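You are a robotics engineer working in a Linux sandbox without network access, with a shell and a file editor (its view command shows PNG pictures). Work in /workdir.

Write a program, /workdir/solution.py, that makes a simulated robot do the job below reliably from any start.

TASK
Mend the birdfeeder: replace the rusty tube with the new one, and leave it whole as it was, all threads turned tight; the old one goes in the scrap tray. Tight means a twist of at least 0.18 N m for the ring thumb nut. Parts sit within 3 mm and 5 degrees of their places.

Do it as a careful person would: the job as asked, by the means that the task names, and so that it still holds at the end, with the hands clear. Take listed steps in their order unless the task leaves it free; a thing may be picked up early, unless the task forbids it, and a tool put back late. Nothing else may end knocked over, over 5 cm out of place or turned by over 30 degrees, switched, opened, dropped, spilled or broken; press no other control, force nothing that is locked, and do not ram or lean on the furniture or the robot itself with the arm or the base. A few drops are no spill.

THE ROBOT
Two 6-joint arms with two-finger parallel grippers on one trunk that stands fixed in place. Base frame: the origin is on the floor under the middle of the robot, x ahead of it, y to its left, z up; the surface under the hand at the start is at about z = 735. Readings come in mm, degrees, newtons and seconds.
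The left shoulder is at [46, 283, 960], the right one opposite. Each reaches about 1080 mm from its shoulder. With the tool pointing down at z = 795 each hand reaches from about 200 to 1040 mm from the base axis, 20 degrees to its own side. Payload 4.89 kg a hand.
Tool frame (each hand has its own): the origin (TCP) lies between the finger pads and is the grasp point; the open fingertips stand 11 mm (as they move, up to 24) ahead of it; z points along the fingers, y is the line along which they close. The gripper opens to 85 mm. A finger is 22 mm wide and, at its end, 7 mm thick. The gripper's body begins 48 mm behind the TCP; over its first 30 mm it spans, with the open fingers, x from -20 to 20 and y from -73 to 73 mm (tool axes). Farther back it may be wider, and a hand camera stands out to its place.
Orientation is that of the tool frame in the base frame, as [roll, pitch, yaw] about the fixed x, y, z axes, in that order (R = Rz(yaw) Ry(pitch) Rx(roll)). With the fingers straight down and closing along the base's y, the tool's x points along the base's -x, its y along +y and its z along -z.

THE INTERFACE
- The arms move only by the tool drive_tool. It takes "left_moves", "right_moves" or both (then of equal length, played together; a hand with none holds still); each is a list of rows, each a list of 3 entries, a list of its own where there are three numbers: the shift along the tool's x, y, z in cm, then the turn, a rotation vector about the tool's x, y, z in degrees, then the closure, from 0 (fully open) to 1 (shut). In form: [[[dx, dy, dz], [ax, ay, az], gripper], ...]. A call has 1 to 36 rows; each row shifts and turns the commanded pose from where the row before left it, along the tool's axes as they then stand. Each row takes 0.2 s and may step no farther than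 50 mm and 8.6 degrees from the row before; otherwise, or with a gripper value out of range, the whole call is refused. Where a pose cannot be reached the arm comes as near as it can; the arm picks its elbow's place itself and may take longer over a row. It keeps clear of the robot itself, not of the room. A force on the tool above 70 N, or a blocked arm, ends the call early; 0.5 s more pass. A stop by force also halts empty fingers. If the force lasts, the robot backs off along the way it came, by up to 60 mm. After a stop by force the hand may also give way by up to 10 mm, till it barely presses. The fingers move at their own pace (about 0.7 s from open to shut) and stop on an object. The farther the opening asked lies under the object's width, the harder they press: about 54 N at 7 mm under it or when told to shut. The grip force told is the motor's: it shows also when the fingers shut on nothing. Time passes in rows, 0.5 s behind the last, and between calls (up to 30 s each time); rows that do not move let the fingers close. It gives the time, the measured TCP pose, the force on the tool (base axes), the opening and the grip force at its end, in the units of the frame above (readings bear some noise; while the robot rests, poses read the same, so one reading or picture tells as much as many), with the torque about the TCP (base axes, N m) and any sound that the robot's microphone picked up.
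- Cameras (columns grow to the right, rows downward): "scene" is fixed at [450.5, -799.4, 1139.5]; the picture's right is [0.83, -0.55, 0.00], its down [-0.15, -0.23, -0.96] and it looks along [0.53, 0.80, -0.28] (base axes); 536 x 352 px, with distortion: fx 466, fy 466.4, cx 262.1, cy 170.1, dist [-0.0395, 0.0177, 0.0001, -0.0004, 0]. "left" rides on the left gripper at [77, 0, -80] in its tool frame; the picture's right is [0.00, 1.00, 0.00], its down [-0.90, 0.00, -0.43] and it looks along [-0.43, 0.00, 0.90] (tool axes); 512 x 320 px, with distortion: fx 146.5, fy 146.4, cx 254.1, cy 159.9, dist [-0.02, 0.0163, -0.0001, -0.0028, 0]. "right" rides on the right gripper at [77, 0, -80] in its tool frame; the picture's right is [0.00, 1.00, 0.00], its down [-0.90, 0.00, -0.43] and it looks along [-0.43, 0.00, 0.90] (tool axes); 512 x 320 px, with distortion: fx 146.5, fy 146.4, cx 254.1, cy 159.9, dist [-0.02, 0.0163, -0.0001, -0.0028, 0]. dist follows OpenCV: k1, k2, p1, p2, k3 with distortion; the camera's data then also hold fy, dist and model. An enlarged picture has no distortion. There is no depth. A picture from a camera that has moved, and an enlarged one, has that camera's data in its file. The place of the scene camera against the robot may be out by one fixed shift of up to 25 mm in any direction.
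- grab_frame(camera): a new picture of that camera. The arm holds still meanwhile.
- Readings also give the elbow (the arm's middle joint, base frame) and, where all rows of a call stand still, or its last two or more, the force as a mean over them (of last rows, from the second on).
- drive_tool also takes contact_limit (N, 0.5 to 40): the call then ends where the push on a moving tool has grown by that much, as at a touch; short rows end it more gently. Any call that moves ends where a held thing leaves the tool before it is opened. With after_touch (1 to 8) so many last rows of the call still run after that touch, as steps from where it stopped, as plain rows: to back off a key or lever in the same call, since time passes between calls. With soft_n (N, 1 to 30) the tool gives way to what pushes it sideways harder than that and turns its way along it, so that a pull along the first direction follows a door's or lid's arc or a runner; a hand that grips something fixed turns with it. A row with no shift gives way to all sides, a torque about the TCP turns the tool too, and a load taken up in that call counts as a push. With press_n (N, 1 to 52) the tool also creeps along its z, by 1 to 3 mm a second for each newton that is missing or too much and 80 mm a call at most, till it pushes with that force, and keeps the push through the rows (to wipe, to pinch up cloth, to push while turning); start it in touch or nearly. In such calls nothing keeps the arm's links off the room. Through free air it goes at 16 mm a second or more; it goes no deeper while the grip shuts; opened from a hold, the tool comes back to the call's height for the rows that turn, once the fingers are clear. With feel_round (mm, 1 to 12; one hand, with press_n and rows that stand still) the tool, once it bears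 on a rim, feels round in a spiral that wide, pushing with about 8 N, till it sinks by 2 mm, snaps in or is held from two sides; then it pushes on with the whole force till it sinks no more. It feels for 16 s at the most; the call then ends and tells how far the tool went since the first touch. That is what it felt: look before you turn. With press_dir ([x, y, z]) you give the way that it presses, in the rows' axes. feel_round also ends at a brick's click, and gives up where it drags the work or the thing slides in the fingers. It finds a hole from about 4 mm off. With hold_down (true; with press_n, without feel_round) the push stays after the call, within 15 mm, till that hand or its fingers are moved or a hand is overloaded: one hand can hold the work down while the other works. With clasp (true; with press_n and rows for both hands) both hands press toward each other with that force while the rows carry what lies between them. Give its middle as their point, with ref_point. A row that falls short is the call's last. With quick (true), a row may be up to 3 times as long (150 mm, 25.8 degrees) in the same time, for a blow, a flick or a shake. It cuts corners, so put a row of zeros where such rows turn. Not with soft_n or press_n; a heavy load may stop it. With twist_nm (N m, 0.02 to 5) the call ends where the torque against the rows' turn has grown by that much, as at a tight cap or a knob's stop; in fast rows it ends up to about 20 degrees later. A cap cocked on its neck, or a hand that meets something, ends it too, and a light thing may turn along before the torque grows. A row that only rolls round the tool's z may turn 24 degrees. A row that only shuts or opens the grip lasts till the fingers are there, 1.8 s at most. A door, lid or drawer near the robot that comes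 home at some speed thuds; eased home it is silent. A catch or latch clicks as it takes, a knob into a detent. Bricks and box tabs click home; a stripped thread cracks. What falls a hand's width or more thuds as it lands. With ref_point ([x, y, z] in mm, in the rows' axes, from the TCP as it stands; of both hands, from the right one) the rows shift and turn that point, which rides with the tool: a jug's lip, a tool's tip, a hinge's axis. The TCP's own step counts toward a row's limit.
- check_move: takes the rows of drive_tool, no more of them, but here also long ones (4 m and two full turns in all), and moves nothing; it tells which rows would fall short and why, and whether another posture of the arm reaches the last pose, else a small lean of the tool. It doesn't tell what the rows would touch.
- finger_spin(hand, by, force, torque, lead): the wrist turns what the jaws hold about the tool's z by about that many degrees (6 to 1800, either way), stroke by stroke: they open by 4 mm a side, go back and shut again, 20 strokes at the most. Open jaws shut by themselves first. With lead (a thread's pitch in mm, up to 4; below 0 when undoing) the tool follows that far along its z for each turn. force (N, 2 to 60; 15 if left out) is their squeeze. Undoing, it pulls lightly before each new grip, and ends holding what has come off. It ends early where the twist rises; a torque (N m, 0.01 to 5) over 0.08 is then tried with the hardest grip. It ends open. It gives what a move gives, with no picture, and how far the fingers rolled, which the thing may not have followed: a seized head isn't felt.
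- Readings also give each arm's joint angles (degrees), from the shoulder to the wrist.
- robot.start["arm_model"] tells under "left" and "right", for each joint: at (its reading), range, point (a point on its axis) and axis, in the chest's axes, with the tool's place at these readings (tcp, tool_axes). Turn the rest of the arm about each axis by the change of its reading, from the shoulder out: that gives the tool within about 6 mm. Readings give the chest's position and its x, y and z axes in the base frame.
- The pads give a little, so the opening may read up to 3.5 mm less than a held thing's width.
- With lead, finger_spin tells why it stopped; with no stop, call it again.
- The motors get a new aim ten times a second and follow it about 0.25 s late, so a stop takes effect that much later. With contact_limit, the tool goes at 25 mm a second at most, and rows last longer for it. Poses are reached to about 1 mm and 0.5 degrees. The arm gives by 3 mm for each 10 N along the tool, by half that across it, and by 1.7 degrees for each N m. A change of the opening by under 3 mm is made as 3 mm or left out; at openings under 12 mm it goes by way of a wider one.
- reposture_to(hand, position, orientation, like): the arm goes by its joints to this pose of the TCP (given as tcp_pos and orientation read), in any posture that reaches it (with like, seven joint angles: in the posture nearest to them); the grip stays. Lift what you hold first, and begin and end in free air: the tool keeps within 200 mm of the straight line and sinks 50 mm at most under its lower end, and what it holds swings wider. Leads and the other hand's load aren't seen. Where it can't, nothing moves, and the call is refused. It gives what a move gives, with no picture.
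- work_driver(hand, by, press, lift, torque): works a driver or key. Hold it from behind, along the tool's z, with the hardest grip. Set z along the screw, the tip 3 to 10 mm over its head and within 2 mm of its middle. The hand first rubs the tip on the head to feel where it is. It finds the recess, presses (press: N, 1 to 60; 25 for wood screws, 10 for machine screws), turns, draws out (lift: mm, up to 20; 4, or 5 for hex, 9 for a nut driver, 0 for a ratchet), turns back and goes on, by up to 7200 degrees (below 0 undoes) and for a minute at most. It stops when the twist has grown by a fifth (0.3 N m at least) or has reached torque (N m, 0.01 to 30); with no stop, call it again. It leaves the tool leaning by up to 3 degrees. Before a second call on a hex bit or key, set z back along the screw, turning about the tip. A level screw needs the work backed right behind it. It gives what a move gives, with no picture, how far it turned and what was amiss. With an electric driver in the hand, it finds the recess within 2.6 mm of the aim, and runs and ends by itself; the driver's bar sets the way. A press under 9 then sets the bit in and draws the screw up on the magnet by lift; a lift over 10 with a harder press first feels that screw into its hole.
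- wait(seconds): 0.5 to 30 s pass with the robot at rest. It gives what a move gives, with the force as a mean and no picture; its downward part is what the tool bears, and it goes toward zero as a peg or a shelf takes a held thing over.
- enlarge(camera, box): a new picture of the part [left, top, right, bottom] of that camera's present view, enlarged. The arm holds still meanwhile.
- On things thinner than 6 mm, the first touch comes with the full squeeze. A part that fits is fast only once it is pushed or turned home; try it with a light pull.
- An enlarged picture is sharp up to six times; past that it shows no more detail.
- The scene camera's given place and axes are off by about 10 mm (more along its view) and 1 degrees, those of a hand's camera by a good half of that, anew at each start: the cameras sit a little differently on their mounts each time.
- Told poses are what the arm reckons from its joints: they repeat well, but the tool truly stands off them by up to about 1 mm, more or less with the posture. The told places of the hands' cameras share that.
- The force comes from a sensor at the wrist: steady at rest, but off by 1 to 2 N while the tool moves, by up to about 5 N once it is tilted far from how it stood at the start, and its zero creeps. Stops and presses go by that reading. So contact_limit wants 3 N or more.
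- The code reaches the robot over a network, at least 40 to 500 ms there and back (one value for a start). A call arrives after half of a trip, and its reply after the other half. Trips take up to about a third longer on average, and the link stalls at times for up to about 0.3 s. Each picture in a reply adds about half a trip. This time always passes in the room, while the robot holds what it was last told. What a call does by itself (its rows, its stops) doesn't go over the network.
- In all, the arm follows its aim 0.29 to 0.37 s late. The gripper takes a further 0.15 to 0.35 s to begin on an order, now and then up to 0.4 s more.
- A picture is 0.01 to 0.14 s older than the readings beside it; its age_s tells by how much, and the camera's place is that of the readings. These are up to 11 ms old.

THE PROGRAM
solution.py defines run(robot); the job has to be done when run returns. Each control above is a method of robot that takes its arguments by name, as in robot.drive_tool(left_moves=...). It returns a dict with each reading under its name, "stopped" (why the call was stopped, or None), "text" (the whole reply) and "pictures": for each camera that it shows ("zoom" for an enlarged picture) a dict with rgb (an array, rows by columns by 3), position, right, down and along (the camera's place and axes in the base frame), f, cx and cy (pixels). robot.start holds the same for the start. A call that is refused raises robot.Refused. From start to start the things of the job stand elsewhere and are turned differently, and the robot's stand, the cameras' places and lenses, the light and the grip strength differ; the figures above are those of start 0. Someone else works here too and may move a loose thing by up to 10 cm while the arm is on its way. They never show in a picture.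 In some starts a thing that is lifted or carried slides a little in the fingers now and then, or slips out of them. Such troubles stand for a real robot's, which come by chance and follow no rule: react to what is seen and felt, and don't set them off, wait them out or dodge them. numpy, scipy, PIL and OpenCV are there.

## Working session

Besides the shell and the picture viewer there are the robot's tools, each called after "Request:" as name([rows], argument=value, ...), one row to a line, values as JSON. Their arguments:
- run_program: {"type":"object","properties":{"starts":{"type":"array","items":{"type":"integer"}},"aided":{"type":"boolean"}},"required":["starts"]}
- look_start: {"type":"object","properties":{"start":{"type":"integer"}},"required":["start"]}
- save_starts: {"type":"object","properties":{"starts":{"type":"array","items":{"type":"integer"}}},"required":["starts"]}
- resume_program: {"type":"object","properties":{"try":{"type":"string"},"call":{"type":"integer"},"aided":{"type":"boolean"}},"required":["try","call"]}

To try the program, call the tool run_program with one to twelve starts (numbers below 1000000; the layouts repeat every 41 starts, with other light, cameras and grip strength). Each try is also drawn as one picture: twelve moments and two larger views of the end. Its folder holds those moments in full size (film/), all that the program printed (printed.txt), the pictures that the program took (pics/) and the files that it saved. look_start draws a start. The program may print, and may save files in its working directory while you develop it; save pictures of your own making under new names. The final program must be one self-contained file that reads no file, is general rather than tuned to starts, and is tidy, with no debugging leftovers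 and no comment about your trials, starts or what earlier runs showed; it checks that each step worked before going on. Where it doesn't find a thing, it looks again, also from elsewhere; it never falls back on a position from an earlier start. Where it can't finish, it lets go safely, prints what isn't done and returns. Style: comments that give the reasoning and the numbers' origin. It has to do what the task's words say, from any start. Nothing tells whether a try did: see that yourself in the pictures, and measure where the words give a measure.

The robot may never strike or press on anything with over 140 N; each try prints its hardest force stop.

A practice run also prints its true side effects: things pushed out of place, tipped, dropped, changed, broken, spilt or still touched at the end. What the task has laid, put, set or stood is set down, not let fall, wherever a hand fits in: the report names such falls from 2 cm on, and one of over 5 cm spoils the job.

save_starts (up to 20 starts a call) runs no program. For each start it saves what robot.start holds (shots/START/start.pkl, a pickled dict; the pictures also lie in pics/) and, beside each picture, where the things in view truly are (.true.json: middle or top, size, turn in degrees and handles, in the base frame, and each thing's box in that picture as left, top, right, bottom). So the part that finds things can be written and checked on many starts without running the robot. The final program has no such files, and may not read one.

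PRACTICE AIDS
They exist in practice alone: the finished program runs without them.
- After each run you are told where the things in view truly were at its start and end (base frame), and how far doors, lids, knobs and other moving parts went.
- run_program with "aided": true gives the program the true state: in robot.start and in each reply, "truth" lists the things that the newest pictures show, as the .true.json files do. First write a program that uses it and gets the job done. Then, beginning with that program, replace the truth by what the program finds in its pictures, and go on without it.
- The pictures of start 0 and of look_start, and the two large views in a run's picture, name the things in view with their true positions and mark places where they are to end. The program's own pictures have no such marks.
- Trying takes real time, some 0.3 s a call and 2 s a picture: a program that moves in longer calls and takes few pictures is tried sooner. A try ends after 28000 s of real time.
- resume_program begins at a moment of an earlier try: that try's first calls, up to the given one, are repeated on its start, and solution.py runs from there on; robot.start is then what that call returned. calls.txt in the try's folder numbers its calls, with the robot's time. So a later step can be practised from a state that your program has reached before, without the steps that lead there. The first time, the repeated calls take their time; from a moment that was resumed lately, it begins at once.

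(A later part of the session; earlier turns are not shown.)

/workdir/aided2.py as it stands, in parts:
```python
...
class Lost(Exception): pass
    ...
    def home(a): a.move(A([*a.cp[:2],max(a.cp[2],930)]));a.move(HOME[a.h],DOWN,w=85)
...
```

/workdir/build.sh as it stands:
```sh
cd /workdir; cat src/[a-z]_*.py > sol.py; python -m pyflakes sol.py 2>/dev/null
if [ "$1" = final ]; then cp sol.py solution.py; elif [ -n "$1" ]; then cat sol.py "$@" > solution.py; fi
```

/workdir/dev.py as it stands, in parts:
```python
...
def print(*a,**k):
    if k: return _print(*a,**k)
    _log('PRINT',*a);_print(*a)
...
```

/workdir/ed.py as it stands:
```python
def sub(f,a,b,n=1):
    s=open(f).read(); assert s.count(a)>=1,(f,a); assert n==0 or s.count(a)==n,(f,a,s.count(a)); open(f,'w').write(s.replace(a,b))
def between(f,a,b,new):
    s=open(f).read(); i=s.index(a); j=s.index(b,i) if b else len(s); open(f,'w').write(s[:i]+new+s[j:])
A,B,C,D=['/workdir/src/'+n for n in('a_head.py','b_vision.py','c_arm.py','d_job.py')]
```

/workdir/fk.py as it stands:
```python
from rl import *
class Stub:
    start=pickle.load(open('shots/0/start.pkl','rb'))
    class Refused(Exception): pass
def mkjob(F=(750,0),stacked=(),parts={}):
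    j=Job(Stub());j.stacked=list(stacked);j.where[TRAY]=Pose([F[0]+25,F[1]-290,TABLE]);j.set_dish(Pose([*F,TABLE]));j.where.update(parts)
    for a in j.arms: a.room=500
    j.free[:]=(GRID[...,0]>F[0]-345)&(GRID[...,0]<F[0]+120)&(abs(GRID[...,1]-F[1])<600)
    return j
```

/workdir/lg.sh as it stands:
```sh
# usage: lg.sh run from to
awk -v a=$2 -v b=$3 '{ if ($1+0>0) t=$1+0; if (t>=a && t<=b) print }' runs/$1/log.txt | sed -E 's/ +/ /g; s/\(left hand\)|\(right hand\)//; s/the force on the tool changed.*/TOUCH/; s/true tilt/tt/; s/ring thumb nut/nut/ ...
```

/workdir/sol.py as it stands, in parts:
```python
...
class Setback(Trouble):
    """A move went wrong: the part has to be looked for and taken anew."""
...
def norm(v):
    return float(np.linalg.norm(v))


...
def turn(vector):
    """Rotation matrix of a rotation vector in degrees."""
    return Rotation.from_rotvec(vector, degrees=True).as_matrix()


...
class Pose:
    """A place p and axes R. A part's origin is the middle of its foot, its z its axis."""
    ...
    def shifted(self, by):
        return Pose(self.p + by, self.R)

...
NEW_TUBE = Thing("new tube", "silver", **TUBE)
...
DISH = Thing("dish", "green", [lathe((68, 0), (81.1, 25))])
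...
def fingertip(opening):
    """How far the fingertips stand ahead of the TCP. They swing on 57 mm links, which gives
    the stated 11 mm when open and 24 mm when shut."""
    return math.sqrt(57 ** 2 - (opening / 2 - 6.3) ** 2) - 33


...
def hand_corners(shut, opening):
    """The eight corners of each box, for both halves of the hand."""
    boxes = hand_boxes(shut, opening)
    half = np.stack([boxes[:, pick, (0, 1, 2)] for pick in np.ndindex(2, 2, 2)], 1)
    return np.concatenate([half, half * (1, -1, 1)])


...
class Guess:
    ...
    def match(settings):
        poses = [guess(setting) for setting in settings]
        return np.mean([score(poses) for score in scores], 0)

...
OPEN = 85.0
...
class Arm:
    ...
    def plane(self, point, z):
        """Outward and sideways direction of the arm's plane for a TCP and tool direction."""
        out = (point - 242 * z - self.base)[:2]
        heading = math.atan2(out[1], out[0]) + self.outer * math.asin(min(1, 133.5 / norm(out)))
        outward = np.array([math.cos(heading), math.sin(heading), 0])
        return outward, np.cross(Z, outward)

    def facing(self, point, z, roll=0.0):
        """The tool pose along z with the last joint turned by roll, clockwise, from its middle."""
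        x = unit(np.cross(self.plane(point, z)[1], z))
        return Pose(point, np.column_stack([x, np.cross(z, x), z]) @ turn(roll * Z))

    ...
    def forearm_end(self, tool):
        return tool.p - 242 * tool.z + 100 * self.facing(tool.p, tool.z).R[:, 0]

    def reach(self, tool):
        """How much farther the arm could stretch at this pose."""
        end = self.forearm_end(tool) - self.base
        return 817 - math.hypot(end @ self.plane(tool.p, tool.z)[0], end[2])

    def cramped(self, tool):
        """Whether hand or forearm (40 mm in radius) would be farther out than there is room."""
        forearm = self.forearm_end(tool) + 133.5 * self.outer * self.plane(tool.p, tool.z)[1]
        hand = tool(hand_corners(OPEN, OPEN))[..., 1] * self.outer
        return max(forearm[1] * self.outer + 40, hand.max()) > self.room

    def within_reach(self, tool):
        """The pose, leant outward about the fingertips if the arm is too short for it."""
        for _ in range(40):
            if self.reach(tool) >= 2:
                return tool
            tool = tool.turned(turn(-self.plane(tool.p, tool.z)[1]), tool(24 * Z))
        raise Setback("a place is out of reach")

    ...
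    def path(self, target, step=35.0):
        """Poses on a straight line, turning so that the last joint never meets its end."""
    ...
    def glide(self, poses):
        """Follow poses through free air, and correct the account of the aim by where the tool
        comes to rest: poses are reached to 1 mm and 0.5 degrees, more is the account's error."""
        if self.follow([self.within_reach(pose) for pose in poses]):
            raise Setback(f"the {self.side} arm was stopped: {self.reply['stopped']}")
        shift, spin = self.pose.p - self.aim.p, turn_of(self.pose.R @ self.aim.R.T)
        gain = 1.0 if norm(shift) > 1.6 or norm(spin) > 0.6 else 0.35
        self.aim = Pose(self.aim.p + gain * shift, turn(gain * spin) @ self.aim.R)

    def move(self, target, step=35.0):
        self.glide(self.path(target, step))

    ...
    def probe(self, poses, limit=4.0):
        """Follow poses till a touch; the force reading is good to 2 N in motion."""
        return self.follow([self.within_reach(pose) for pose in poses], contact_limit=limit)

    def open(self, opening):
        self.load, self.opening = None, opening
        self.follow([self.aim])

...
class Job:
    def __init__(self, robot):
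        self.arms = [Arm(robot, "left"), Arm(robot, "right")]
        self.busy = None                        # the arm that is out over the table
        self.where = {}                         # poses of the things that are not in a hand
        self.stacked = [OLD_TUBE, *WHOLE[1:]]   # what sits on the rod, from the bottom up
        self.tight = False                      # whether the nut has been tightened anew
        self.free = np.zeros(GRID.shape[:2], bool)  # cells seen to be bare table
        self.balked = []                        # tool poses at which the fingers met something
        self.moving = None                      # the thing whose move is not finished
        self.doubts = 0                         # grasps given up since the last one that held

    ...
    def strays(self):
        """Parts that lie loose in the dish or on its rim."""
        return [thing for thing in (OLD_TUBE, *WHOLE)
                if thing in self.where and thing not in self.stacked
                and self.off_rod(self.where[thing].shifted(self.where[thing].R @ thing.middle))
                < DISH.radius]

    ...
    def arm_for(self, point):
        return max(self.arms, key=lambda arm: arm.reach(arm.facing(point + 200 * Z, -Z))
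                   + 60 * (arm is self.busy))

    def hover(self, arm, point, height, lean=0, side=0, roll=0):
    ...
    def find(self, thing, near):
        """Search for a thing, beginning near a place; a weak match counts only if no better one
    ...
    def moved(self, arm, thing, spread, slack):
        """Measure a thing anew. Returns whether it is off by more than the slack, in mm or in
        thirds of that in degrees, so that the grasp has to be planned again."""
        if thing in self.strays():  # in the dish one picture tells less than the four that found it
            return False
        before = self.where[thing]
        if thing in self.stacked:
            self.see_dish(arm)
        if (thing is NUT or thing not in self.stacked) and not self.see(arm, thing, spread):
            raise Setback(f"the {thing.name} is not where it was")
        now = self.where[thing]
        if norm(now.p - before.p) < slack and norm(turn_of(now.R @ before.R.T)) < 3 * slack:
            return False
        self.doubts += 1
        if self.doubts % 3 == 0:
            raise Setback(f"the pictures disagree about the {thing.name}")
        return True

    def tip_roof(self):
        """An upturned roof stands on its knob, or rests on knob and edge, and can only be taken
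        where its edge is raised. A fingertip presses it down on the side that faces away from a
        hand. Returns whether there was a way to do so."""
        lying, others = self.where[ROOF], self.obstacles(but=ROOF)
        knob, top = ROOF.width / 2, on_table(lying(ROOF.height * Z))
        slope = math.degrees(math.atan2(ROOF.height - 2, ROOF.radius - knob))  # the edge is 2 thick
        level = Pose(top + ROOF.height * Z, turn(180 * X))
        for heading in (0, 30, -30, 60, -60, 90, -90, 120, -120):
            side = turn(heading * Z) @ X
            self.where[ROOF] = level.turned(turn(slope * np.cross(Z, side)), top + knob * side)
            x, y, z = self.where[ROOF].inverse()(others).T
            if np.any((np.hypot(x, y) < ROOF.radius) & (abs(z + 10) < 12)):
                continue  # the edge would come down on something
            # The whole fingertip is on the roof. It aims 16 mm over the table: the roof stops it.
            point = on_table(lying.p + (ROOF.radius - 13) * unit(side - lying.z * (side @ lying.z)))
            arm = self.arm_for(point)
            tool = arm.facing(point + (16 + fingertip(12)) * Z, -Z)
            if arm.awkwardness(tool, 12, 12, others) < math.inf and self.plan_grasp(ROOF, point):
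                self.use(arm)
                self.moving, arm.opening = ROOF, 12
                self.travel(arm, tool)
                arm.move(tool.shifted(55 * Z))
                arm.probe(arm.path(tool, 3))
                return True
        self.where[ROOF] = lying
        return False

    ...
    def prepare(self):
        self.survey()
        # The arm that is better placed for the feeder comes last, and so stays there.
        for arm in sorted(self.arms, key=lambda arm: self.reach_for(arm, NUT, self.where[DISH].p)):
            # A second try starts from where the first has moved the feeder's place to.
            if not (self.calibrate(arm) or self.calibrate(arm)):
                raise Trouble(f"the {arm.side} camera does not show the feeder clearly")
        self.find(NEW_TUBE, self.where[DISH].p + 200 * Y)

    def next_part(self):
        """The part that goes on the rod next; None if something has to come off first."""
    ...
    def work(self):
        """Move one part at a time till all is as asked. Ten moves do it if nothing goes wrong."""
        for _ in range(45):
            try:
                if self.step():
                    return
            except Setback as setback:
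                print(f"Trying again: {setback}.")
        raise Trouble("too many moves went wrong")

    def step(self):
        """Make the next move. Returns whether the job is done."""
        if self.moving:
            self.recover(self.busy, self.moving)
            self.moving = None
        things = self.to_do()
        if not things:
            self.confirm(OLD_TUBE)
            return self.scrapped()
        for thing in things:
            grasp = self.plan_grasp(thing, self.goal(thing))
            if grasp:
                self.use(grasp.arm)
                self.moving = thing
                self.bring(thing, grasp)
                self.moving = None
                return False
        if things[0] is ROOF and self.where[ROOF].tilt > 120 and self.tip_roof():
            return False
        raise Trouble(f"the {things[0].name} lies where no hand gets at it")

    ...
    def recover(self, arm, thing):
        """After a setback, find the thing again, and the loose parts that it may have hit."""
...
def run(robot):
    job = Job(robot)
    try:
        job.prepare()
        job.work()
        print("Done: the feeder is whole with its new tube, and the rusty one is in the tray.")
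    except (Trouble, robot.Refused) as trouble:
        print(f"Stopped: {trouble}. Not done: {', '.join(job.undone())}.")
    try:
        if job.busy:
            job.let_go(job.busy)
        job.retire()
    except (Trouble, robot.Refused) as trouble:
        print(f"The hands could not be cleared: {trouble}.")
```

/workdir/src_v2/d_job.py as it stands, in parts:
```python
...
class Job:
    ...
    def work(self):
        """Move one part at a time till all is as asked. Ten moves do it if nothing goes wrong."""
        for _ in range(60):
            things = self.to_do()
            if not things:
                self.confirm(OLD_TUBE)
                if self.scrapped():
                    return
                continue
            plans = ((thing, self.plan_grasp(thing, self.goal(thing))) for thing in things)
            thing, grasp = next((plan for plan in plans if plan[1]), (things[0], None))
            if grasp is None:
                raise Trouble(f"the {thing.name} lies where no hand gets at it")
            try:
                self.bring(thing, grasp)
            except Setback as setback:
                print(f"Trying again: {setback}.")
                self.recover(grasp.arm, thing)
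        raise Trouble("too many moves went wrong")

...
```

```bash
cd /workdir && export OMP_NUM_THREADS=1 && cat > t.py <<'E'
from ed import *
between(C,"    def cramped(self, tool):","    def within_reach",'''    def from_other(self, point):
        """Level distance of a point from where the other hand waits."""
        return norm((point - self.home.p * (1, -1, 1))[:2])

    def cramped(self, tool):
        """Whether hand or forearm (40 mm in radius) would be farther out than there is room, or
        so near the other hand that the robot would halt them. Each hand is up to 100 mm in radius,
        and this one may rise anywhere."""
        end = self.forearm_end(tool)
        forearm = end + 133.5 * self.outer * self.plane(tool.p, tool.z)[1]
        hand = tool(hand_corners(OPEN, OPEN))[..., 1] * self.outer
        return (max(forearm[1] * self.outer + 40, hand.max()) > self.room
                or min(map(self.from_other, (tool.p, tool(-242 * Z), end))) < 190)

''')
sub(C,"""        self.aim = Pose(self.aim.p + gain * shift, turn(gain * spin) @ self.aim.R)
""","""        self.aim = Pose(self.aim.p + gain * shift, turn(gain * spin) @ self.aim.R)
        if norm(shift) > 30:  # the robot tells of no stop when it keeps clear of itself
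            raise Setback(f"the {self.side} arm fell short of its aim")
""")
sub(D,"""        return max(self.arms, key=lambda arm: arm.reach(arm.facing(point + 200 * Z, -Z))
                   + 60 * (arm is self.busy))
""","""        \"\"\"The arm to look at a place with: one with room to lean there, best the busy one.\"\"\"
        return max(self.arms, key=lambda arm: (
            arm.from_other(point) > 350,
            arm.reach(arm.facing(point + 200 * Z, -Z)) + 60 * (arm is self.busy)))
""")
sub(D,"""        if thing in self.strays():  # in the dish one picture tells less than the four that found it
            return False
        before = self.where[thing]
""","""        before = self.where[thing]
        # In the dish, or askew and close up, one picture tells less than the four that found it.
        if thing in self.strays() or before.tilt > 10 and spread < 10:
            return False
""")
sub(D,"It aims 16 mm over the table: the roof stops it.","It aims 14 mm over the table: the roof stops it.")
sub(D,"(16 + fingertip(12))","(14 + fingertip(12))")
sub(D,"""                arm.probe(arm.path(tool, 3))
""","""                arm.probe(arm.path(tool, 3))
                # The pad does not slide, so from the touch on it goes out with the tipping roof.
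                arm.probe(arm.path(tool.shifted(13 * side), 2), 10)
""")
sub(D,"for _ in range(45):","for _ in range(60):")
E
python t.py && sh build.sh && cat > t3.py <<'E'
from fk import *
j=mkjob()
for a in j.arms: a.room=1e9
import collections
C=collections.Counter()
for d in sorted(glob.glob('runs/01[5-9]_start*')):
    for l in open(d+'/log.txt'):
        m=re.match(r'\s*([\d.]+) ([lr]) (\S+)\s+n(\d+) \[(.*?)\] \[(.*?)\]',l)
        if not m: continue
        a=j.arms[m[2]=='r'];T=Pose(np.array(m[5].split(),float),Rotation.from_euler('xyz',np.array(m[6].split(),float),degrees=True).as_matrix())
        if a.cramped(T) and re.match('travel|close|open',m[3]): C[m[3],d[5:]]+=1
print(C)
E
python t3.py; python t2.py 2>&1 | cut -c1-150 | grep -E "NONE|upright|stacked|Error"
```

```text
Counter({('travel<hover<scan', '019_start2'): 31, ('travel<retire<use', '019_start2'): 24, ('travel<hover<examine', '019_start2'): 16, ('travel<hover<examine', '019_start12'): 10, ('travel<hover<examine', '019_start20'): 9, ('travel<hover<examine', '016_start9'): 6, ('travel<take<step', '019_start2'): 3, ('travel<hover<examine', '015_start37'): 2, ('travel<set_down<park', '018_start7'): 2, ('open<release<set_down', '018_start7'): 2, ('travel<hover<examine', '019_start18'): 2, ('close<take<step', '019_start2'): 2, ('open<take<step', '019_start2'): 2, ('travel<hover<examine', '016_start37'): 1, ('travel<take<step', '018_start11'): 1, ('close<take<step', '018_start11'): 1, ('travel<hover<examine', '018_start7'): 1, ('travel<set_down<park', '019_start11'): 1, ('travel<set_down<park', '019_start12'): 1, ('open<release<set_down', '019_start12'): 1, ('travel<hover<examine', '019_start14'): 1, ('travel<hover<examine', '019_start19'): 1, ('travel<set_down<park', '019_start2'): 1, ('open<release<set_down',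 '019_start2'): 1, ('travel<set_down<park', '019_start20'): 1, ('open<release<set_down', '019_start20'): 1})
new tube upright right final True w 54 76 lean 35 z [ 5.   2.9 -8.2] roll 6 alpha 35 0.0s | release tilt 0 lean 35 roll 2 drop 0.0
new tube stacked left final True w 54 76 lean 35 z [ 5.5 -1.5 -8.2] roll -2 alpha 35 0.0s | release tilt 0 lean 35 roll -4 drop 0.0
brass collar upright left final True w 55 77 lean 0 z [  0.   0. -10.] roll 7 alpha 0 0.0s | release tilt 0 lean 0 roll 4 drop 0.0
brass collar stacked left final True w 55 77 lean 0 z [  0.   0. -10.] roll -2 alpha 0 0.2s | release tilt 0 lean 0 roll 4 drop 0.0
roof upright left final True w 24 46 lean 0 z [  0.   0. -10.] roll 7 alpha 0 0.0s | release tilt 0 lean 0 roll -4 drop 0.0
roof stacked left final True w 24 46 lean 0 z [  0.   0. -10.] roll -2 alpha 0 0.1s | release tilt 0 lean 0 roll -4 drop 0.0
spacer bead upright left final True w 22 44 lean 0 z [  0.   0. -10.] roll 7 alpha 0 0.0s | release tilt 0 lean 0 roll 1 drop 0.0
spacer bead stacked left final True w 22 44 lean 0 z [  0.   0. -10.] roll -2 alpha 0 0.2s | release tilt 0 lean 0 roll 1 drop 0.0
ring thumb nut upright left final True w 6 40 lean 0 z [  0.   0. -10.] roll -8 alpha 0 0.0s | release tilt 0 lean 0 roll -5 drop 0.0
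ring thumb nut stacked left final True w 6 40 lean 0 z [  0.   0. -10.] roll -17 alpha 0 0.0s | release tilt 0 lean 0 roll -5 drop 0.0
roof inv 90 NONE 0.9s
```

```bash
cd /workdir && export OMP_NUM_THREADS=1 && cat > t.py <<'E'
from ed import *
sub(D,"""        self.find(NEW_TUBE, self.where[DISH].p + 200 * Y)
""","""        self.find(NEW_TUBE, self.where[DISH].p + 200 * Y)
        self.prepared = True
""")
sub(D,"""        self.tight = False                      # whether the nut has been tightened anew
""","""        self.prepared = False                   # whether cameras and table have been measured
        self.tight = False                      # whether the nut has been tightened anew
""")
sub(D,"""        if self.moving:
            self.recover(self.busy, self.moving)
""","""        if not self.prepared:
            self.prepare()
        if self.moving:
            self.recover(self.busy, self.moving)
""")
sub(D,"""        job.prepare()
        job.work()
""","""        job.work()
""")
E
python t.py && sh build.sh dev.py
```

```text
(no output)
```

Request:
run_program(starts=[21,23,24,26,27,28,29,30,32,33,34,35], aided=true)

```text
start 21: the program ran to its end; ended at 773 s after 395 calls; force stops 0; side effects: none; picture: runs/020_start21/film.png
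truly, at the start (base frame, mm): new tube middle [858.0, 180.0, 771.0], turned 7.0 degrees; feeder roof middle [750.0, 0.0, 844.0], turned -90.0 degrees; spacer bead middle [750.0, 0.0, 866.0], turned -90.0 degrees; ring thumb nut middle [750.0, 0.0, 893.0], turned -90.0 degrees; rusty tube middle [750.0, 0.0, 782.0], turned -90.0 degrees; scrap top [775.0, -290.0, 739.0], turned -90.0 degrees; scrap tray middle [775.0, -290.0, 752.0], turned -90.0 degrees; birdfeeder dish middle [750.0, 0.0, 809.0], turned -90.0 degrees
truly, at the end (base frame, mm): new tube middle [750.0, 0.0, 782.0], turned -3.0 degrees; feeder roof middle [750.0, 0.0, 844.0], turned -101.0 degrees; spacer bead middle [749.0, 1.0, 866.0], turned -102.0 degrees; ring thumb nut middle [750.0, 0.0, 893.0], turned -130.0 degrees; rusty tube middle [774.0, -290.0, 775.0], turned -107.0 degrees; scrap top [775.0, -290.0, 739.0], turned -90.0 degrees
Done: the feeder is whole with its new tube, and the rusty one is in the tray.

start 23: the program ran to its end; ended at 560 s after 396 calls; force stops 0; side effects: none; picture: runs/020_start23/film.png
truly, at the start (base frame, mm): new tube middle [787.0, 278.0, 771.0], turned -106.0 degrees; feeder roof middle [800.0, 150.0, 844.0], turned -90.0 degrees; spacer bead middle [800.0, 150.0, 866.0], turned -90.0 degrees; ring thumb nut middle [800.0, 150.0, 893.0], turned -90.0 degrees; rusty tube middle [800.0, 150.0, 782.0], turned -90.0 degrees; scrap top [825.0, -140.0, 739.0], turned -90.0 degrees; birdfeeder dish middle [800.0, 150.0, 809.0], turned -90.0 degrees
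truly, at the end (base frame, mm): new tube middle [801.0, 150.0, 782.0], turned -116.0 degrees; feeder roof middle [800.0, 149.0, 844.0], turned -91.0 degrees; spacer bead middle [800.0, 150.0, 866.0], turned -104.0 degrees; ring thumb nut middle [800.0, 150.0, 893.0], turned -119.0 degrees; rusty tube middle [824.0, -141.0, 775.0], turned -101.0 degrees; scrap top [825.0, -140.0, 739.0], turned -90.0 degrees
Done: the feeder is whole with its new tube, and the rusty one is in the tray.

start 24: the program ran to its end; ended at 633 s after 401 calls; force stops 0; side effects: none; picture: runs/020_start24/film.png
truly, at the start (base frame, mm): new tube middle [737.0, 194.0, 771.0], turned 156.0 degrees; feeder roof middle [750.0, 50.0, 844.0], turned -90.0 degrees; spacer bead middle [750.0, 50.0, 866.0], turned -90.0 degrees; ring thumb nut middle [750.0, 50.0, 893.0], turned -90.0 degrees; rusty tube middle [750.0, 50.0, 782.0], turned -90.0 degrees; scrap top [775.0, -240.0, 739.0], turned -90.0 degrees
truly, at the end (base frame, mm): new tube middle [750.0, 50.0, 782.0], turned 155.0 degrees; feeder roof middle [750.0, 49.0, 844.0], turned -90.0 degrees; spacer bead middle [750.0, 50.0, 866.0], turned -91.0 degrees; ring thumb nut middle [750.0, 50.0, 893.0], turned -130.0 degrees; rusty tube middle [774.0, -240.0, 775.0], turned -110.0 degrees; scrap top [775.0, -240.0, 739.0], turned -90.0 degrees
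Done: the feeder is whole with its new tube, and the rusty one is in the tray.

start 26: the program ran to its end; ended at 680 s after 405 calls; force stops 0; side effects: none; picture: runs/020_start26/film.png
truly, at the start (base frame, mm): new tube middle [703.0, 220.0, 771.0], turned 84.0 degrees; feeder roof middle [750.0, 50.0, 844.0], turned -90.0 degrees; spacer bead middle [750.0, 50.0, 866.0], turned -90.0 degrees; ring thumb nut middle [750.0, 50.0, 893.0], turned -90.0 degrees; rusty tube middle [750.0, 50.0, 782.0], turned -90.0 degrees; scrap top [775.0, -240.0, 739.0], turned -90.0 degrees; birdfeeder dish middle [750.0, 50.0, 809.0], turned -90.0 degrees
truly, at the end (base frame, mm): new tube middle [750.0, 50.0, 782.0], turned 64.0 degrees; feeder roof middle [750.0, 51.0, 844.0], turned -90.0 degrees; spacer bead middle [750.0, 49.0, 866.0], turned -110.0 degrees; ring thumb nut middle [750.0, 50.0, 893.0], turned -130.0 degrees; rusty tube middle [773.0, -240.0, 775.0], turned -111.0 degrees; scrap top [775.0, -240.0, 739.0], turned -90.0 degrees
Done: the feeder is whole with its new tube, and the rusty one is in the tray.

start 27: the program ran to its end; ended at 599 s after 397 calls; force stops 0; side effects: none; picture: runs/020_start27/film.png
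truly, at the start (base frame, mm): new tube middle [812.0, 223.0, 771.0], turned 29.0 degrees; feeder roof middle [850.0, 0.0, 844.0], turned -90.0 degrees; spacer bead middle [850.0, 0.0, 866.0], turned -90.0 degrees; ring thumb nut middle [850.0, 0.0, 893.0], turned -90.0 degrees; rusty tube middle [850.0, 0.0, 782.0], turned -90.0 degrees; scrap top [875.0, -290.0, 739.0], turned -90.0 degrees; scrap tray middle [875.0, -290.0, 752.0], turned -90.0 degrees
truly, at the end (base frame, mm): new tube middle [850.0, 0.0, 782.0], turned 15.0 degrees; feeder roof middle [850.0, -1.0, 844.0], turned -101.0 degrees; spacer bead middle [849.0, 0.0, 866.0], turned -102.0 degrees; ring thumb nut middle [850.0, 0.0, 893.0], turned -130.0 degrees; rusty tube middle [874.0, -291.0, 775.0], turned -109.0 degrees; scrap top [875.0, -290.0, 739.0], turned -90.0 degrees
Done: the feeder is whole with its new tube, and the rusty one is in the tray.

start 28: the program ran to its end; ended at 774 s after 410 calls; force stops 0; side effects: none; picture: runs/020_start28/film.png
truly, at the start (base frame, mm): new tube middle [827.0, 157.0, 771.0], turned -69.0 degrees; feeder roof middle [850.0, 0.0, 844.0], turned -90.0 degrees; spacer bead middle [850.0, 0.0, 866.0], turned -90.0 degrees; ring thumb nut middle [850.0, 0.0, 893.0], turned -90.0 degrees; rusty tube middle [850.0, 0.0, 782.0], turned -90.0 degrees; scrap top [875.0, -290.0, 739.0], turned -90.0 degrees
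truly, at the end (base frame, mm): new tube middle [849.0, 0.0, 782.0], turned -76.0 degrees; feeder roof middle [850.0, -1.0, 844.0], turned -101.0 degrees; spacer bead middle [849.0, -1.0, 866.0], turned -102.0 degrees; ring thumb nut middle [850.0, 0.0, 893.0], turned 160.0 degrees; rusty tube middle [874.0, -290.0, 775.0], turned -109.0 degrees; scrap top [875.0, -290.0, 739.0], turned -90.0 degrees
Done: the feeder is whole with its new tube, and the rusty one is in the tray.

start 29: the program ran to its end; ended at 577 s after 397 calls; force stops 0; side effects: none; picture: runs/020_start29/film.png
truly, at the start (base frame, mm): new tube middle [743.0, 237.0, 771.0], turned 118.0 degrees; feeder roof middle [750.0, 0.0, 844.0], turned -90.0 degrees; spacer bead middle [750.0, 0.0, 866.0], turned -90.0 degrees; ring thumb nut middle [750.0, 0.0, 893.0], turned -90.0 degrees; rusty tube middle [750.0, 0.0, 782.0], turned -90.0 degrees; scrap top [775.0, -290.0, 739.0], turned -90.0 degrees
truly, at the end (base frame, mm): new tube middle [750.0, 0.0, 782.0], turned 107.0 degrees; feeder roof middle [750.0, 1.0, 844.0], turned -106.0 degrees; spacer bead middle [750.0, 0.0, 866.0], turned -112.0 degrees; ring thumb nut middle [750.0, 0.0, 893.0], turned -129.0 degrees; rusty tube middle [773.0, -290.0, 775.0], turned -110.0 degrees; scrap top [775.0, -290.0, 739.0], turned -90.0 degrees
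Done: the feeder is whole with its new tube, and the rusty one is in the tray.

start 30: the program ran to its end; ended at 736 s after 441 calls; force stops 0; side effects: none; picture: runs/020_start30/film.png
truly, at the start (base frame, mm): new tube middle [689.0, 251.0, 771.0], turned 106.0 degrees; feeder roof middle [750.0, 0.0, 844.0], turned -90.0 degrees; spacer bead middle [750.0, 0.0, 866.0], turned -90.0 degrees; ring thumb nut middle [750.0, 0.0, 893.0], turned -90.0 degrees; rusty tube middle [750.0, 0.0, 782.0], turned -90.0 degrees; scrap top [775.0, -290.0, 739.0], turned -90.0 degrees; scrap tray middle [775.0, -290.0, 752.0], turned -90.0 degrees
truly, at the end (base frame, mm): new tube middle [750.0, 0.0, 782.0], turned 86.0 degrees; feeder roof middle [750.0, 0.0, 844.0], turned -105.0 degrees; spacer bead middle [750.0, 0.0, 866.0], turned -102.0 degrees; ring thumb nut middle [750.0, 0.0, 893.0], turned -130.0 degrees; rusty tube middle [776.0, -291.0, 775.0], turned -107.0 degrees; scrap top [775.0, -290.0, 739.0], turned -90.0 degrees
Trying again: the brass collar slipped from the fingers.
Trying again: the roof slipped from the fingers.
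Done: the feeder is whole with its new tube, and the rusty one is in the tray.

start 32: the program ran to its end; ended at 783 s after 451 calls; force stops 0; side effects: none; picture: runs/020_start32/film.png
truly, at the start (base frame, mm): new tube middle [867.0, 340.0, 771.0], turned -120.0 degrees; feeder roof middle [800.0, 150.0, 844.0], turned -90.0 degrees; spacer bead middle [800.0, 150.0, 866.0], turned -90.0 degrees; ring thumb nut middle [800.0, 150.0, 893.0], turned -90.0 degrees; rusty tube middle [800.0, 150.0, 782.0], turned -90.0 degrees; scrap top [825.0, -140.0, 739.0], turned -90.0 degrees
truly, at the end (base frame, mm): new tube middle [800.0, 150.0, 782.0], turned -150.0 degrees; feeder roof middle [801.0, 150.0, 844.0], turned -91.0 degrees; spacer bead middle [800.0, 149.0, 866.0], turned -91.0 degrees; ring thumb nut middle [800.0, 150.0, 893.0], turned 63.0 degrees; rusty tube middle [825.0, -140.0, 775.0], turned -100.0 degrees; scrap top [825.0, -140.0, 739.0], turned -90.0 degrees
Trying again: the new tube is not where it was.
Trying again: the ring thumb nut slipped from the fingers.
Done: the feeder is whole with its new tube, and the rusty one is in the tray.

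start 33: the program ran to its end; ended at 716 s after 409 calls; force stops 0; side effects: none; picture: runs/020_start33/film.png
truly, at the start (base frame, mm): new tube middle [784.0, 226.0, 771.0], turned -151.0 degrees; feeder roof middle [800.0, 50.0, 844.0], turned -90.0 degrees; spacer bead middle [800.0, 50.0, 866.0], turned -90.0 degrees; ring thumb nut middle [800.0, 50.0, 893.0], turned -90.0 degrees; rusty tube middle [800.0, 50.0, 782.0], turned -90.0 degrees; scrap top [825.0, -240.0, 739.0], turned -90.0 degrees; scrap tray middle [825.0, -240.0, 752.0], turned -90.0 degrees
truly, at the end (base frame, mm): new tube middle [799.0, 49.0, 782.0], turned -162.0 degrees; feeder roof middle [800.0, 49.0, 844.0], turned -91.0 degrees; spacer bead middle [799.0, 50.0, 866.0], turned -92.0 degrees; ring thumb nut middle [799.0, 49.0, 893.0], turned 101.0 degrees; rusty tube middle [825.0, -241.0, 775.0], turned -120.0 degrees; scrap top [825.0, -240.0, 739.0], turned -90.0 degrees
Done: the feeder is whole with its new tube, and the rusty one is in the tray.

start 34: the program ran to its end; ended at 784 s after 439 calls; force stops 0; side effects: none; picture: runs/020_start34/film.png
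truly, at the start (base frame, mm): new tube middle [704.0, 95.0, 771.0], turned -118.0 degrees; feeder roof middle [750.0, -50.0, 844.0], turned -90.0 degrees; spacer bead middle [750.0, -50.0, 866.0], turned -90.0 degrees; ring thumb nut middle [750.0, -50.0, 893.0], turned -90.0 degrees; rusty tube middle [750.0, -50.0, 782.0], turned -90.0 degrees; scrap top [775.0, -340.0, 739.0], turned -90.0 degrees; scrap tray middle [775.0, -340.0, 752.0], turned -90.0 degrees
truly, at the end (base frame, mm): new tube middle [754.0, -50.0, 782.0], turned -125.0 degrees; feeder roof middle [754.0, -50.0, 844.0], turned -87.0 degrees; spacer bead middle [754.0, -50.0, 866.0], turned -77.0 degrees; ring thumb nut middle [754.0, -50.0, 893.0], turned -136.0 degrees; rusty tube middle [775.0, -341.0, 775.0], turned -110.0 degrees; scrap top [775.0, -340.0, 739.0], turned -90.0 degrees
Trying again: the roof slipped from the fingers.
Trying again: the new tube is not where it was.
Trying again: the brass collar is not seen on its seat.
Done: the feeder is whole with its new tube, and the rusty one is in the tray.

start 35: the program ran to its end; ended at 843 s after 533 calls; force stops 0; side effects: none; picture: runs/020_start35/film.png
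truly, at the start (base frame, mm): new tube middle [835.0, 322.0, 771.0], turned -1.0 degrees; feeder roof middle [750.0, 150.0, 844.0], turned -90.0 degrees; spacer bead middle [750.0, 150.0, 866.0], turned -90.0 degrees; ring thumb nut middle [750.0, 150.0, 893.0], turned -90.0 degrees; rusty tube middle [750.0, 150.0, 782.0], turned -90.0 degrees; scrap top [775.0, -140.0, 739.0], turned -90.0 degrees; birdfeeder dish middle [750.0, 150.0, 809.0], turned -90.0 degrees
truly, at the end (base frame, mm): 
Trying again: the rusty tube slipped from the fingers.
Trying again: the ring thumb nut does not go on the rod.
Trying again: the ring thumb nut slipped from the fingers.
Trying again: the ring thumb nut slipped from the fingers.
Done: the feeder is whole with its new tube, and the rusty one is in the tray.
```

```bash
cd /workdir; python sm.py 020 x | cut -c1-420
```

```text
start21 773s DONE Fmax 6 tight -108.1 -108.8 examines 1 | 
start23 560s DONE Fmax 5 tight -107.6 -108.6 examines 1 | 
start24 633s DONE Fmax 5 tight -110.1 -111.3 examines 7 | 422 FEEL row 1 (left hand): it sank and bears again, or is held from two sides; the commanded pose  ; 477 FEEL row 1 (left hand): it sank and bears again, or is held from two sides; the commanded pose 
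start26 680s DONE Fmax 4 tight -110.5 -111.5 examines 7 | 
start27 599s DONE Fmax 6 tight -110.1 -110.9 examines 1 | 
start28 774s DONE Fmax 7 tight 1.4 -0.7 examines 6 | 
start29 576s DONE Fmax 6 tight -106.7 -107.5 examines 1 | 
start30 736s DONE Fmax 6 tight -106.2 -107.9 examines 34 | 302 heard: thud ; 303 the brass collar slipped from the fingers. ; 466 the roof slipped from the fingers.
start32 783s DONE Fmax 5 tight -106.4 -107.1 examines 13 | 378 the new tube is not where it was. ; 538 the ring thumb nut slipped from the fingers.
start33 715s DONE Fmax 6 tight -60.6 -62.1 examines 7 | 
start34 784s DONE Fmax 10 tight -110.6 -111.6 examines 20 | 308 the roof slipped from the fingers. ; 403 the new tube is not where it was. ; 524 the brass collar is not seen on its seat.
start35 843s DONE Fmax 12 tight -106.7 -108.2 examines 20 | 298 heard: thud ; 300 the rusty tube slipped from the fingers. ; 442 FEEL  the left tool went since the first touch: [-1.4, 0.8, -0.7] ; 550 the ring thumb nut does not go on the rod. ; 597 heard: thud ; 598 the ring thumb nut slipped from the fingers. ; 673 the ring thumb nut slipped from the fingers.
check_seat collar n 12 match p5 0.71 min 0.69 (s34 524) err med 1.1 max 237.4 (s35 455)
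check_seat w tube n 12 match p5 1.09 min 1.09 (s24 393) err med 0.9 max 192.6 (s35 401)
check_seat mb nut n 12 match p5 0.95 min 0.94 (s29 567) err med 0.7 max 161.9 (s35 833)
check_seat roof   n 12 match p5 0.76 min 0.73 (s34 576) err med 0.8 max 191.1 (s35 480)
check_seat r bead n 12 match p5 1.00 min 0.99 (s32 523) err med 1.1 max 151.3 (s35 501)
fit_fallen collar n 20 match p5 0.79 min 0.79 (s30 323) err med 1.4 max 1.8 (s34 541)
fit_fallen w tube n 25 match p5 0.09 min 0.05 (s26 98) err med 266.0 max 349.1 (s33 98)
fit_fallen mb nut n 20 match p5 0.27 min 0.26 (s32 558) err med 72.1 max 143.9 (s35 615)
fit_fallen roof   n 20 match p5 0.07 min 0.07 (s30 482) err med 109.1 max 381.3 (s30 482)
fit_fallen y tube n  5 match p5 0.88 min 0.88 (s35 319) err med 0.1 max 0.1 (s35 319)
regrip     mb nut n194 match p5 0.75 min 0.64 (s23 458) err med 0.7 max 161.8 (s35 826)
see        collar n 49 match p5 0.85 min 0.81 (s21 475) err med 0.9 max 3.1 (s29 361)
see        w tube n 40 match p5 0.73 min 0.24 (s34 403) err med 1.2 max 66.8 (s32 378)
see        mb nut n102 match p5 0.90 min 0.88 (s24 119) err med 0.7 max 144.2 (s35 629)
see        roof   n 51 match p5 0.99 min 0.99 (s26 467) err med 0.9 max 2.0 (s29 387)
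see        y tube n 25 match p5 0.76 min 0.76 (s21 770) err med 0.9 max 3.0 (s29 320)
see        p tray n 12 match p5 0.77 min 0.75 (s34 382) err med 1.1 max 3.2 (s29 309)
see        r bead n 50 match p5 1.00 min 0.97 (s30 339) err med 0.9 max 3.1 (s29 412)
see_dish   dish   n464 match p5 0.61 min 0.53 (s29 397) err med 0.7 max 3.6 (s29 339)
see_load   collar n 52 match p5 0.63 min 0.54 (s30 436) err med 0.9 max 237.1 (s35 445)
see_load   w tube n 48 match p5 0.86 min 0.82 (s30 398) err med 1.1 max 192.9 (s35 394)
see_load   mb nut n 60 match p5 0.90 min 0.86 (s33 553) err med 1.5 max 162.3 (s35 516)
see_load   roof   n 48 match p5 0.76 min 0.74 (s35 470) err med 0.9 max 191.2 (s35 470)
see_load   y tube n 24 match p5 0.96 min 0.96 (s28 415) err med 1.2 max 3.7 (s29 312)
see_load   r bead n 48 match p5 0.95 min 0.91 (s33 524) err med 0.8 max 150.7 (s35 492)
```

View /workdir/runs/020_start35/film.png

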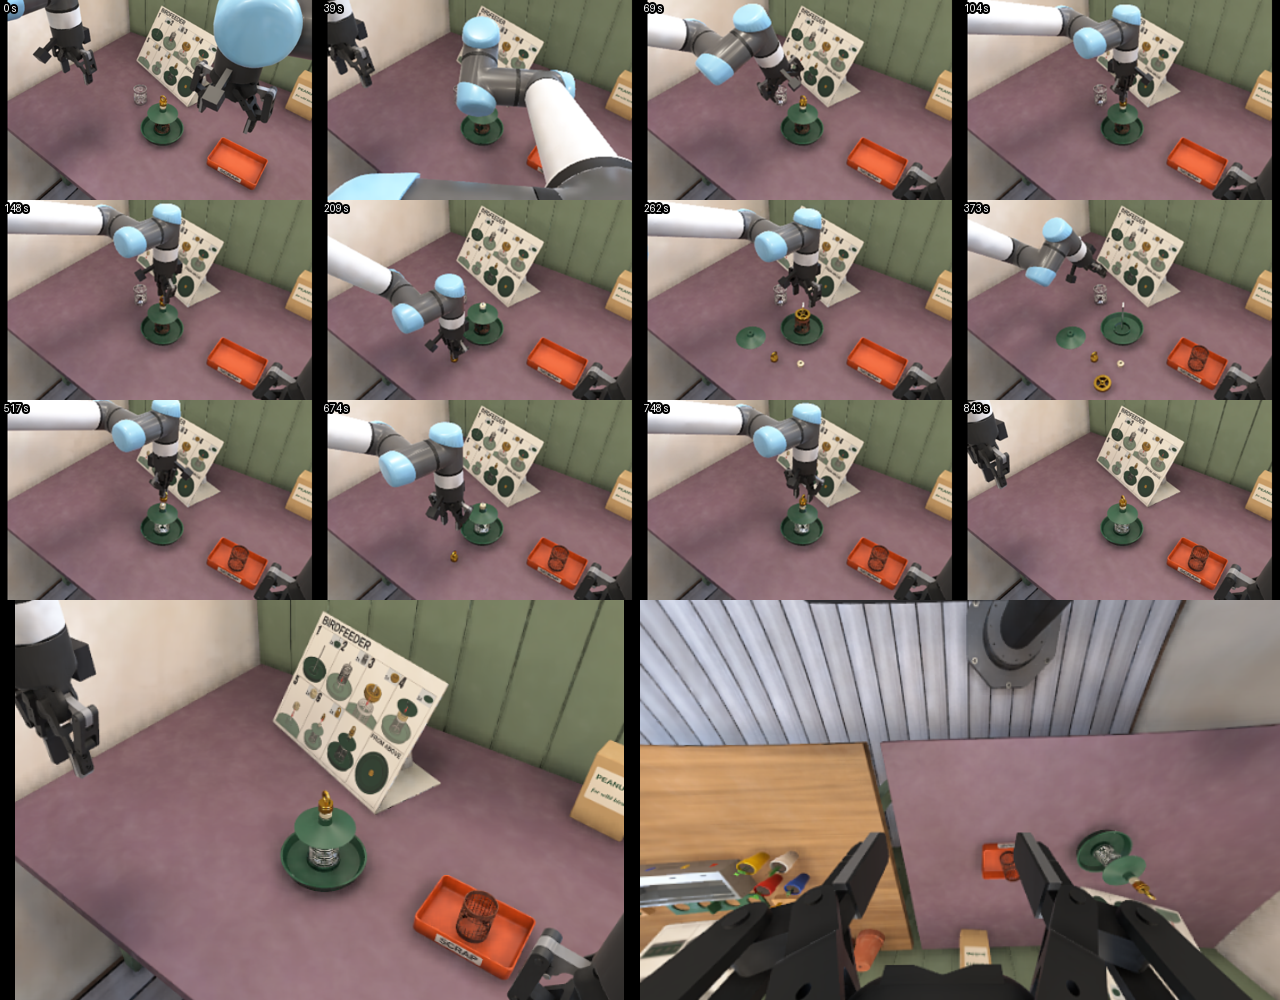

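```bash
cd /workdir && sh lg.sh 020_start35 508 556 | grep -v "travel<" | sed -E 's/err \[.*#/#/' | cut -c1-165; echo; sh lg.sh 020_start34 495 545 | grep -v "travel<"| grep -v fit_fallen | cut -c1-165
```

```text
 509.3 l close<take<step n1 [587.8 149.8 777.9] [-179.8 -0.2 170.6] F [0.2 0.5 1.2] Mz 0.01 w 6.0 54.1 j 4.6 
 512.2 l move<rise<take n11 [587.3 150. 936.1] [-179.7 -0.2 170.6] F [0.7 0.3 -0.4] Mz 0.02 w 6.0 54.0 j 4.6 
 FIT v98+0 see_dish<centre<put_on dish [749.1 149.5 735. ] tilt 0.0 yaw 0 match 0.66 #102
 FIT v99+0 see_load<centre<put_on nut [749.3 150.2 891.3] tilt 0.1 yaw -90 match 1.00 #103
 FIT v99+0 see_load<centre<put_on nut [749.2 149.2 894.4] tilt 3.8 yaw -90 match 1.00 #104
 517.1 l move<settle<centre n1 [749.4 150.5 938.6] [-179.7 -0.3 -90. ] F [0.2 0.7 -0.6] Mz 0.0 w 6.0 53.2 j 100.8 
 519.5 l probe<lower<put_on n10 [749.3 149.7 925.3] [180. 0.1 -90. ] F [0.5 0.5 1.2] Mz 0.01 w 6.0 53.4 j 101.0 row 9 : TOUCH
 521.0 l twist<screw_on<put_on n4 [749.3 149.8 925. ] [179.9 -0.1 -142.2] F [0.6 0.2 0.2] Mz 0.02 w 6.0 54.4 j 48.7 
 522.5 l twist<screw_on<put_on n4 [749.3 149.8 924.9] [-180. -0.2 165.6] F [0. 0.5 0.9] Mz 0.01 w 6.0 53.9 j -3.4 
 524.0 l twist<screw_on<put_on n4 [749.3 149.8 924.9] [-180. -0.2 113.7] F [0.2 0.5 1.3] Mz 0.02 w 6.0 54.1 j -55.3 
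 525.5 l twist<screw_on<put_on n4 [749.3 150.1 924.9] [179.9 0. 61.3] F [0.2 0.3 3.6] Mz 0.02 w 6.0 53.6 j -107.8 
 527.0 l twist<screw_on<put_on n4 [749.5 150.1 924.9] [179.8 0.1 9. ] F [0.4 0.3 4.3] Mz 0.02 w 6.0 53.9 j -160.2 
 528.7 l probe<threaded<screw_on n5 [749.1 150.5 928.5] [179.9 0.1 9. ] F [0.7 0.4 -0.6] Mz 0.02 w 6.0 53.8 j -160.1 
 529.6 l move<rise<travel n1 [749. 150.3 938.9] [179.8 0.1 9. ] F [0.3 0.5 -0.8] Mz 0.0 w 6.0 53.9 j -160.1 
 FIT v100+0 see_dish<centre<put_on dish [748.8 149.9 735. ] tilt 0.0 yaw 0 match 0.65 #105
 FIT v101+0 see_load<centre<put_on nut [749.2 152.1 890.3] tilt 0.2 yaw -90 match 0.88 #106
 FIT v101+0 see_load<centre<put_on nut [749.1 150.4 894.9] tilt 5.3 yaw -90 match 0.93 #107
 539.9 l move<settle<centre n1 [748.6 146.8 941.5] [179.9 -0.1 -90. ] F [0.5 0.2 -0.1] Mz 0.01 w 6.0 53.8 j 101.1 
 542.6 l probe<lower<put_on n10 [748.8 147.3 924.7] [179.7 -0.3 -89.8] F [0.8 0.4 3.2] Mz 0.02 w 6.0 53.9 j 101.2 
 543.8 l move<rise<travel n2 [748.7 147.3 941.5] [179.7 -0.3 -89.8] F [0.8 0.1 -0.2] Mz 0.01 w 6.0 54.0 j 101.3 
 FIT v102+0 see_dish<centre<put_on dish [748.9 149.8 735. ] tilt 0.0 yaw 0 match 0.68 #108
 FIT v103+0 see_load<centre<put_on nut [748.9 152.4 892.8] tilt 0.3 yaw -90 match 0.98 #109
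 FIT v103+0 see_load<centre<put_on nut [748.9 150.6 897.4] tilt 4.3 yaw -90 match 1.00 #110
 545.9 l move<settle<centre n1 [749.6 147.7 942.1] [-179.9 0. -89.8] F [0.6 0.5 0.3] Mz 0.03 w 6.0 53.5 j 101.4 
 548.6 l probe<lower<put_on n10 [748.7 147.7 924.2] [-179.9 0. -89.8] F [1.5 1.2 0.5] Mz 0.03 w 6.0 53.9 j 101.4 
 549.8 l move<rise<put_on n2 [748.8 147.8 942.5] [-179.9 0. -89.8] F [0.6 0.6 -0.6] Mz 0.01 w 6.0 53.8 j 101.4 
PRINT Trying again: the nut does not go on the rod.
 554.8 l move<set_down<park n3 [584.2 150.7 864. ] [-179.8 -0.3 169.8] F [1. 0.2 0.6] Mz 0.02 w 6.0 53.7 j 3.7 
 FIT v104+0 see_load<set_down<park nut [587.8 149.5 818.2] tilt 0.2 yaw 170 match 0.94 #111
 FIT v104+0 see_load<set_down<park nut [585. 150.3 825.6] tilt 8.5 yaw 170 match 0.96 #112
 556.0 l move<set_down<park n1 [582.4 150.9 861. ] [179.9 0. 169.8] F [0.6 0.3 0.3] Mz 0.02 w 6.0 54.4 j 3.9 

 FIT v80+0 see<moved<take collar [526.1 -138. 735. ] tilt 0.0 yaw -10 match 0.89 err [1.1 -0. 0.4] tt 0 yaw -100.0 #71
 499.5 l move<take<step n4 [526.2 -138.3 777.6] [-179.7 0.1 140.3] F [-0.3 -0.2 0.3] Mz 0.02 w 76.8 0.1 j -0.3 
 FIT v81+0 see<moved<take collar [525.8 -137.6 735. ] tilt 0.0 yaw -10 match 0.99 err [0.8 0.4 0.4] tt 0 yaw -100.0 #72
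 501.1 l move<settle<take n1 [525.3 -138. 778. ] [179.8 0. 139.8] F [0.2 0.3 0.3] Mz 0.03 w 76.8 0.1 j -0.6 
 502.6 l probe<take<step n3 [526.3 -138.1 762.7] [179.8 -0.1 139.8] F [0.5 0.1 0.2] Mz 0.02 w 76.3 0.0 j -0.6 
 FIT v82+0 see<moved<take collar [526. -137.7 735. ] tilt 0.0 yaw -10 match 0.94 err [1. 0.3 0.4] tt 0 yaw -100.0 #73
 505.3 l close<take<step n1 [526.5 -137.4 763. ] [180. 0.1 140. ] F [0. -0.1 0.1] Mz 0.02 w 54.5 44.1 j -0.5 
 508.4 l move<rise<take n11 [525.9 -137.3 921.3] [180. 0. 140.] F [0.5 -0.3 -1.4] Mz 0.01 w 54.5 44.9 j -0.5 
 FIT v83+0 see_dish<centre<put_on dish [751.1 -49.2 735. ] tilt 0.0 yaw 0 match 0.80 err [1.1 0.8] tt 0 yaw -90.0 #74
 FIT v84+0 see_load<centre<put_on collar [750.4 -49.2 893.9] tilt 0.2 yaw 10 match 0.78 err [0.5 0.8 -0.7] tt 0 yaw -79.0 #75
 FIT v84+0 see_load<centre<put_on collar [750.4 -49.1 894. ] tilt 0.2 yaw 10 match 0.77 err [0.4 0.9 -0.6] tt 0 yaw -79.0 #76
 514.5 l move<settle<centre n1 [751.4 -49.5 921.7] [-179.8 0. 159.9] F [0. 0.1 -0.7] Mz 0.02 w 54.5 44.4 j 4.8 
 521.4 l probe<lower<put_on n31 [751.3 -49.4 839.1] [-180. 0.1 159.9] F [0.1 -0.5 0.6] Mz 0.02 w 54.5 44.1 j 4.9 row 30 : TOUCH
 522.8 l open<release<seat n1 [751.3 -49.4 839. ] [-180. 0.1 159.9] F [0.2 -0.4 0.2] Mz 0.02 w 76.3 0.0 j 4.9 
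 524.3 l move<withdraw<put_on n3 [751.3 -49.1 884.4] [-180. 0.1 159.9] F [0.1 0.3 -0.1] Mz 0.01 w 76.3 0.1 j 4.9 
 FIT v85+0 see_dish<check_seat<put_on dish [751.1 -49.3 735. ] tilt 0.0 yaw 0 match 0.91 err [1.1 0.7] tt 0 yaw -90.0 #77
 FIT v86+0 check_seat<put_on<step collar [750.8 -48.1 813.7] tilt 0.0 yaw 10 match 0.69 err [-0.2 1.9 3.1] tt 0 yaw -79.0 #78
PRINT Trying again: the collar is not seen on its seat.
 526.9 l move<withdraw<let_go n3 [750.9 -48.8 929.2] [-180. 0.1 159.9] F [0.4 -0.3 -0.3] Mz 0.01 w 76.3 0.0 j 4.9 
 FIT v87+3 examine<find<recover collar [751.5 -48.5 811. ] tilt 0.0 yaw 0 match 0.82 err [0.5 1.5 0.4] tt 0 yaw -79.0 #79
```

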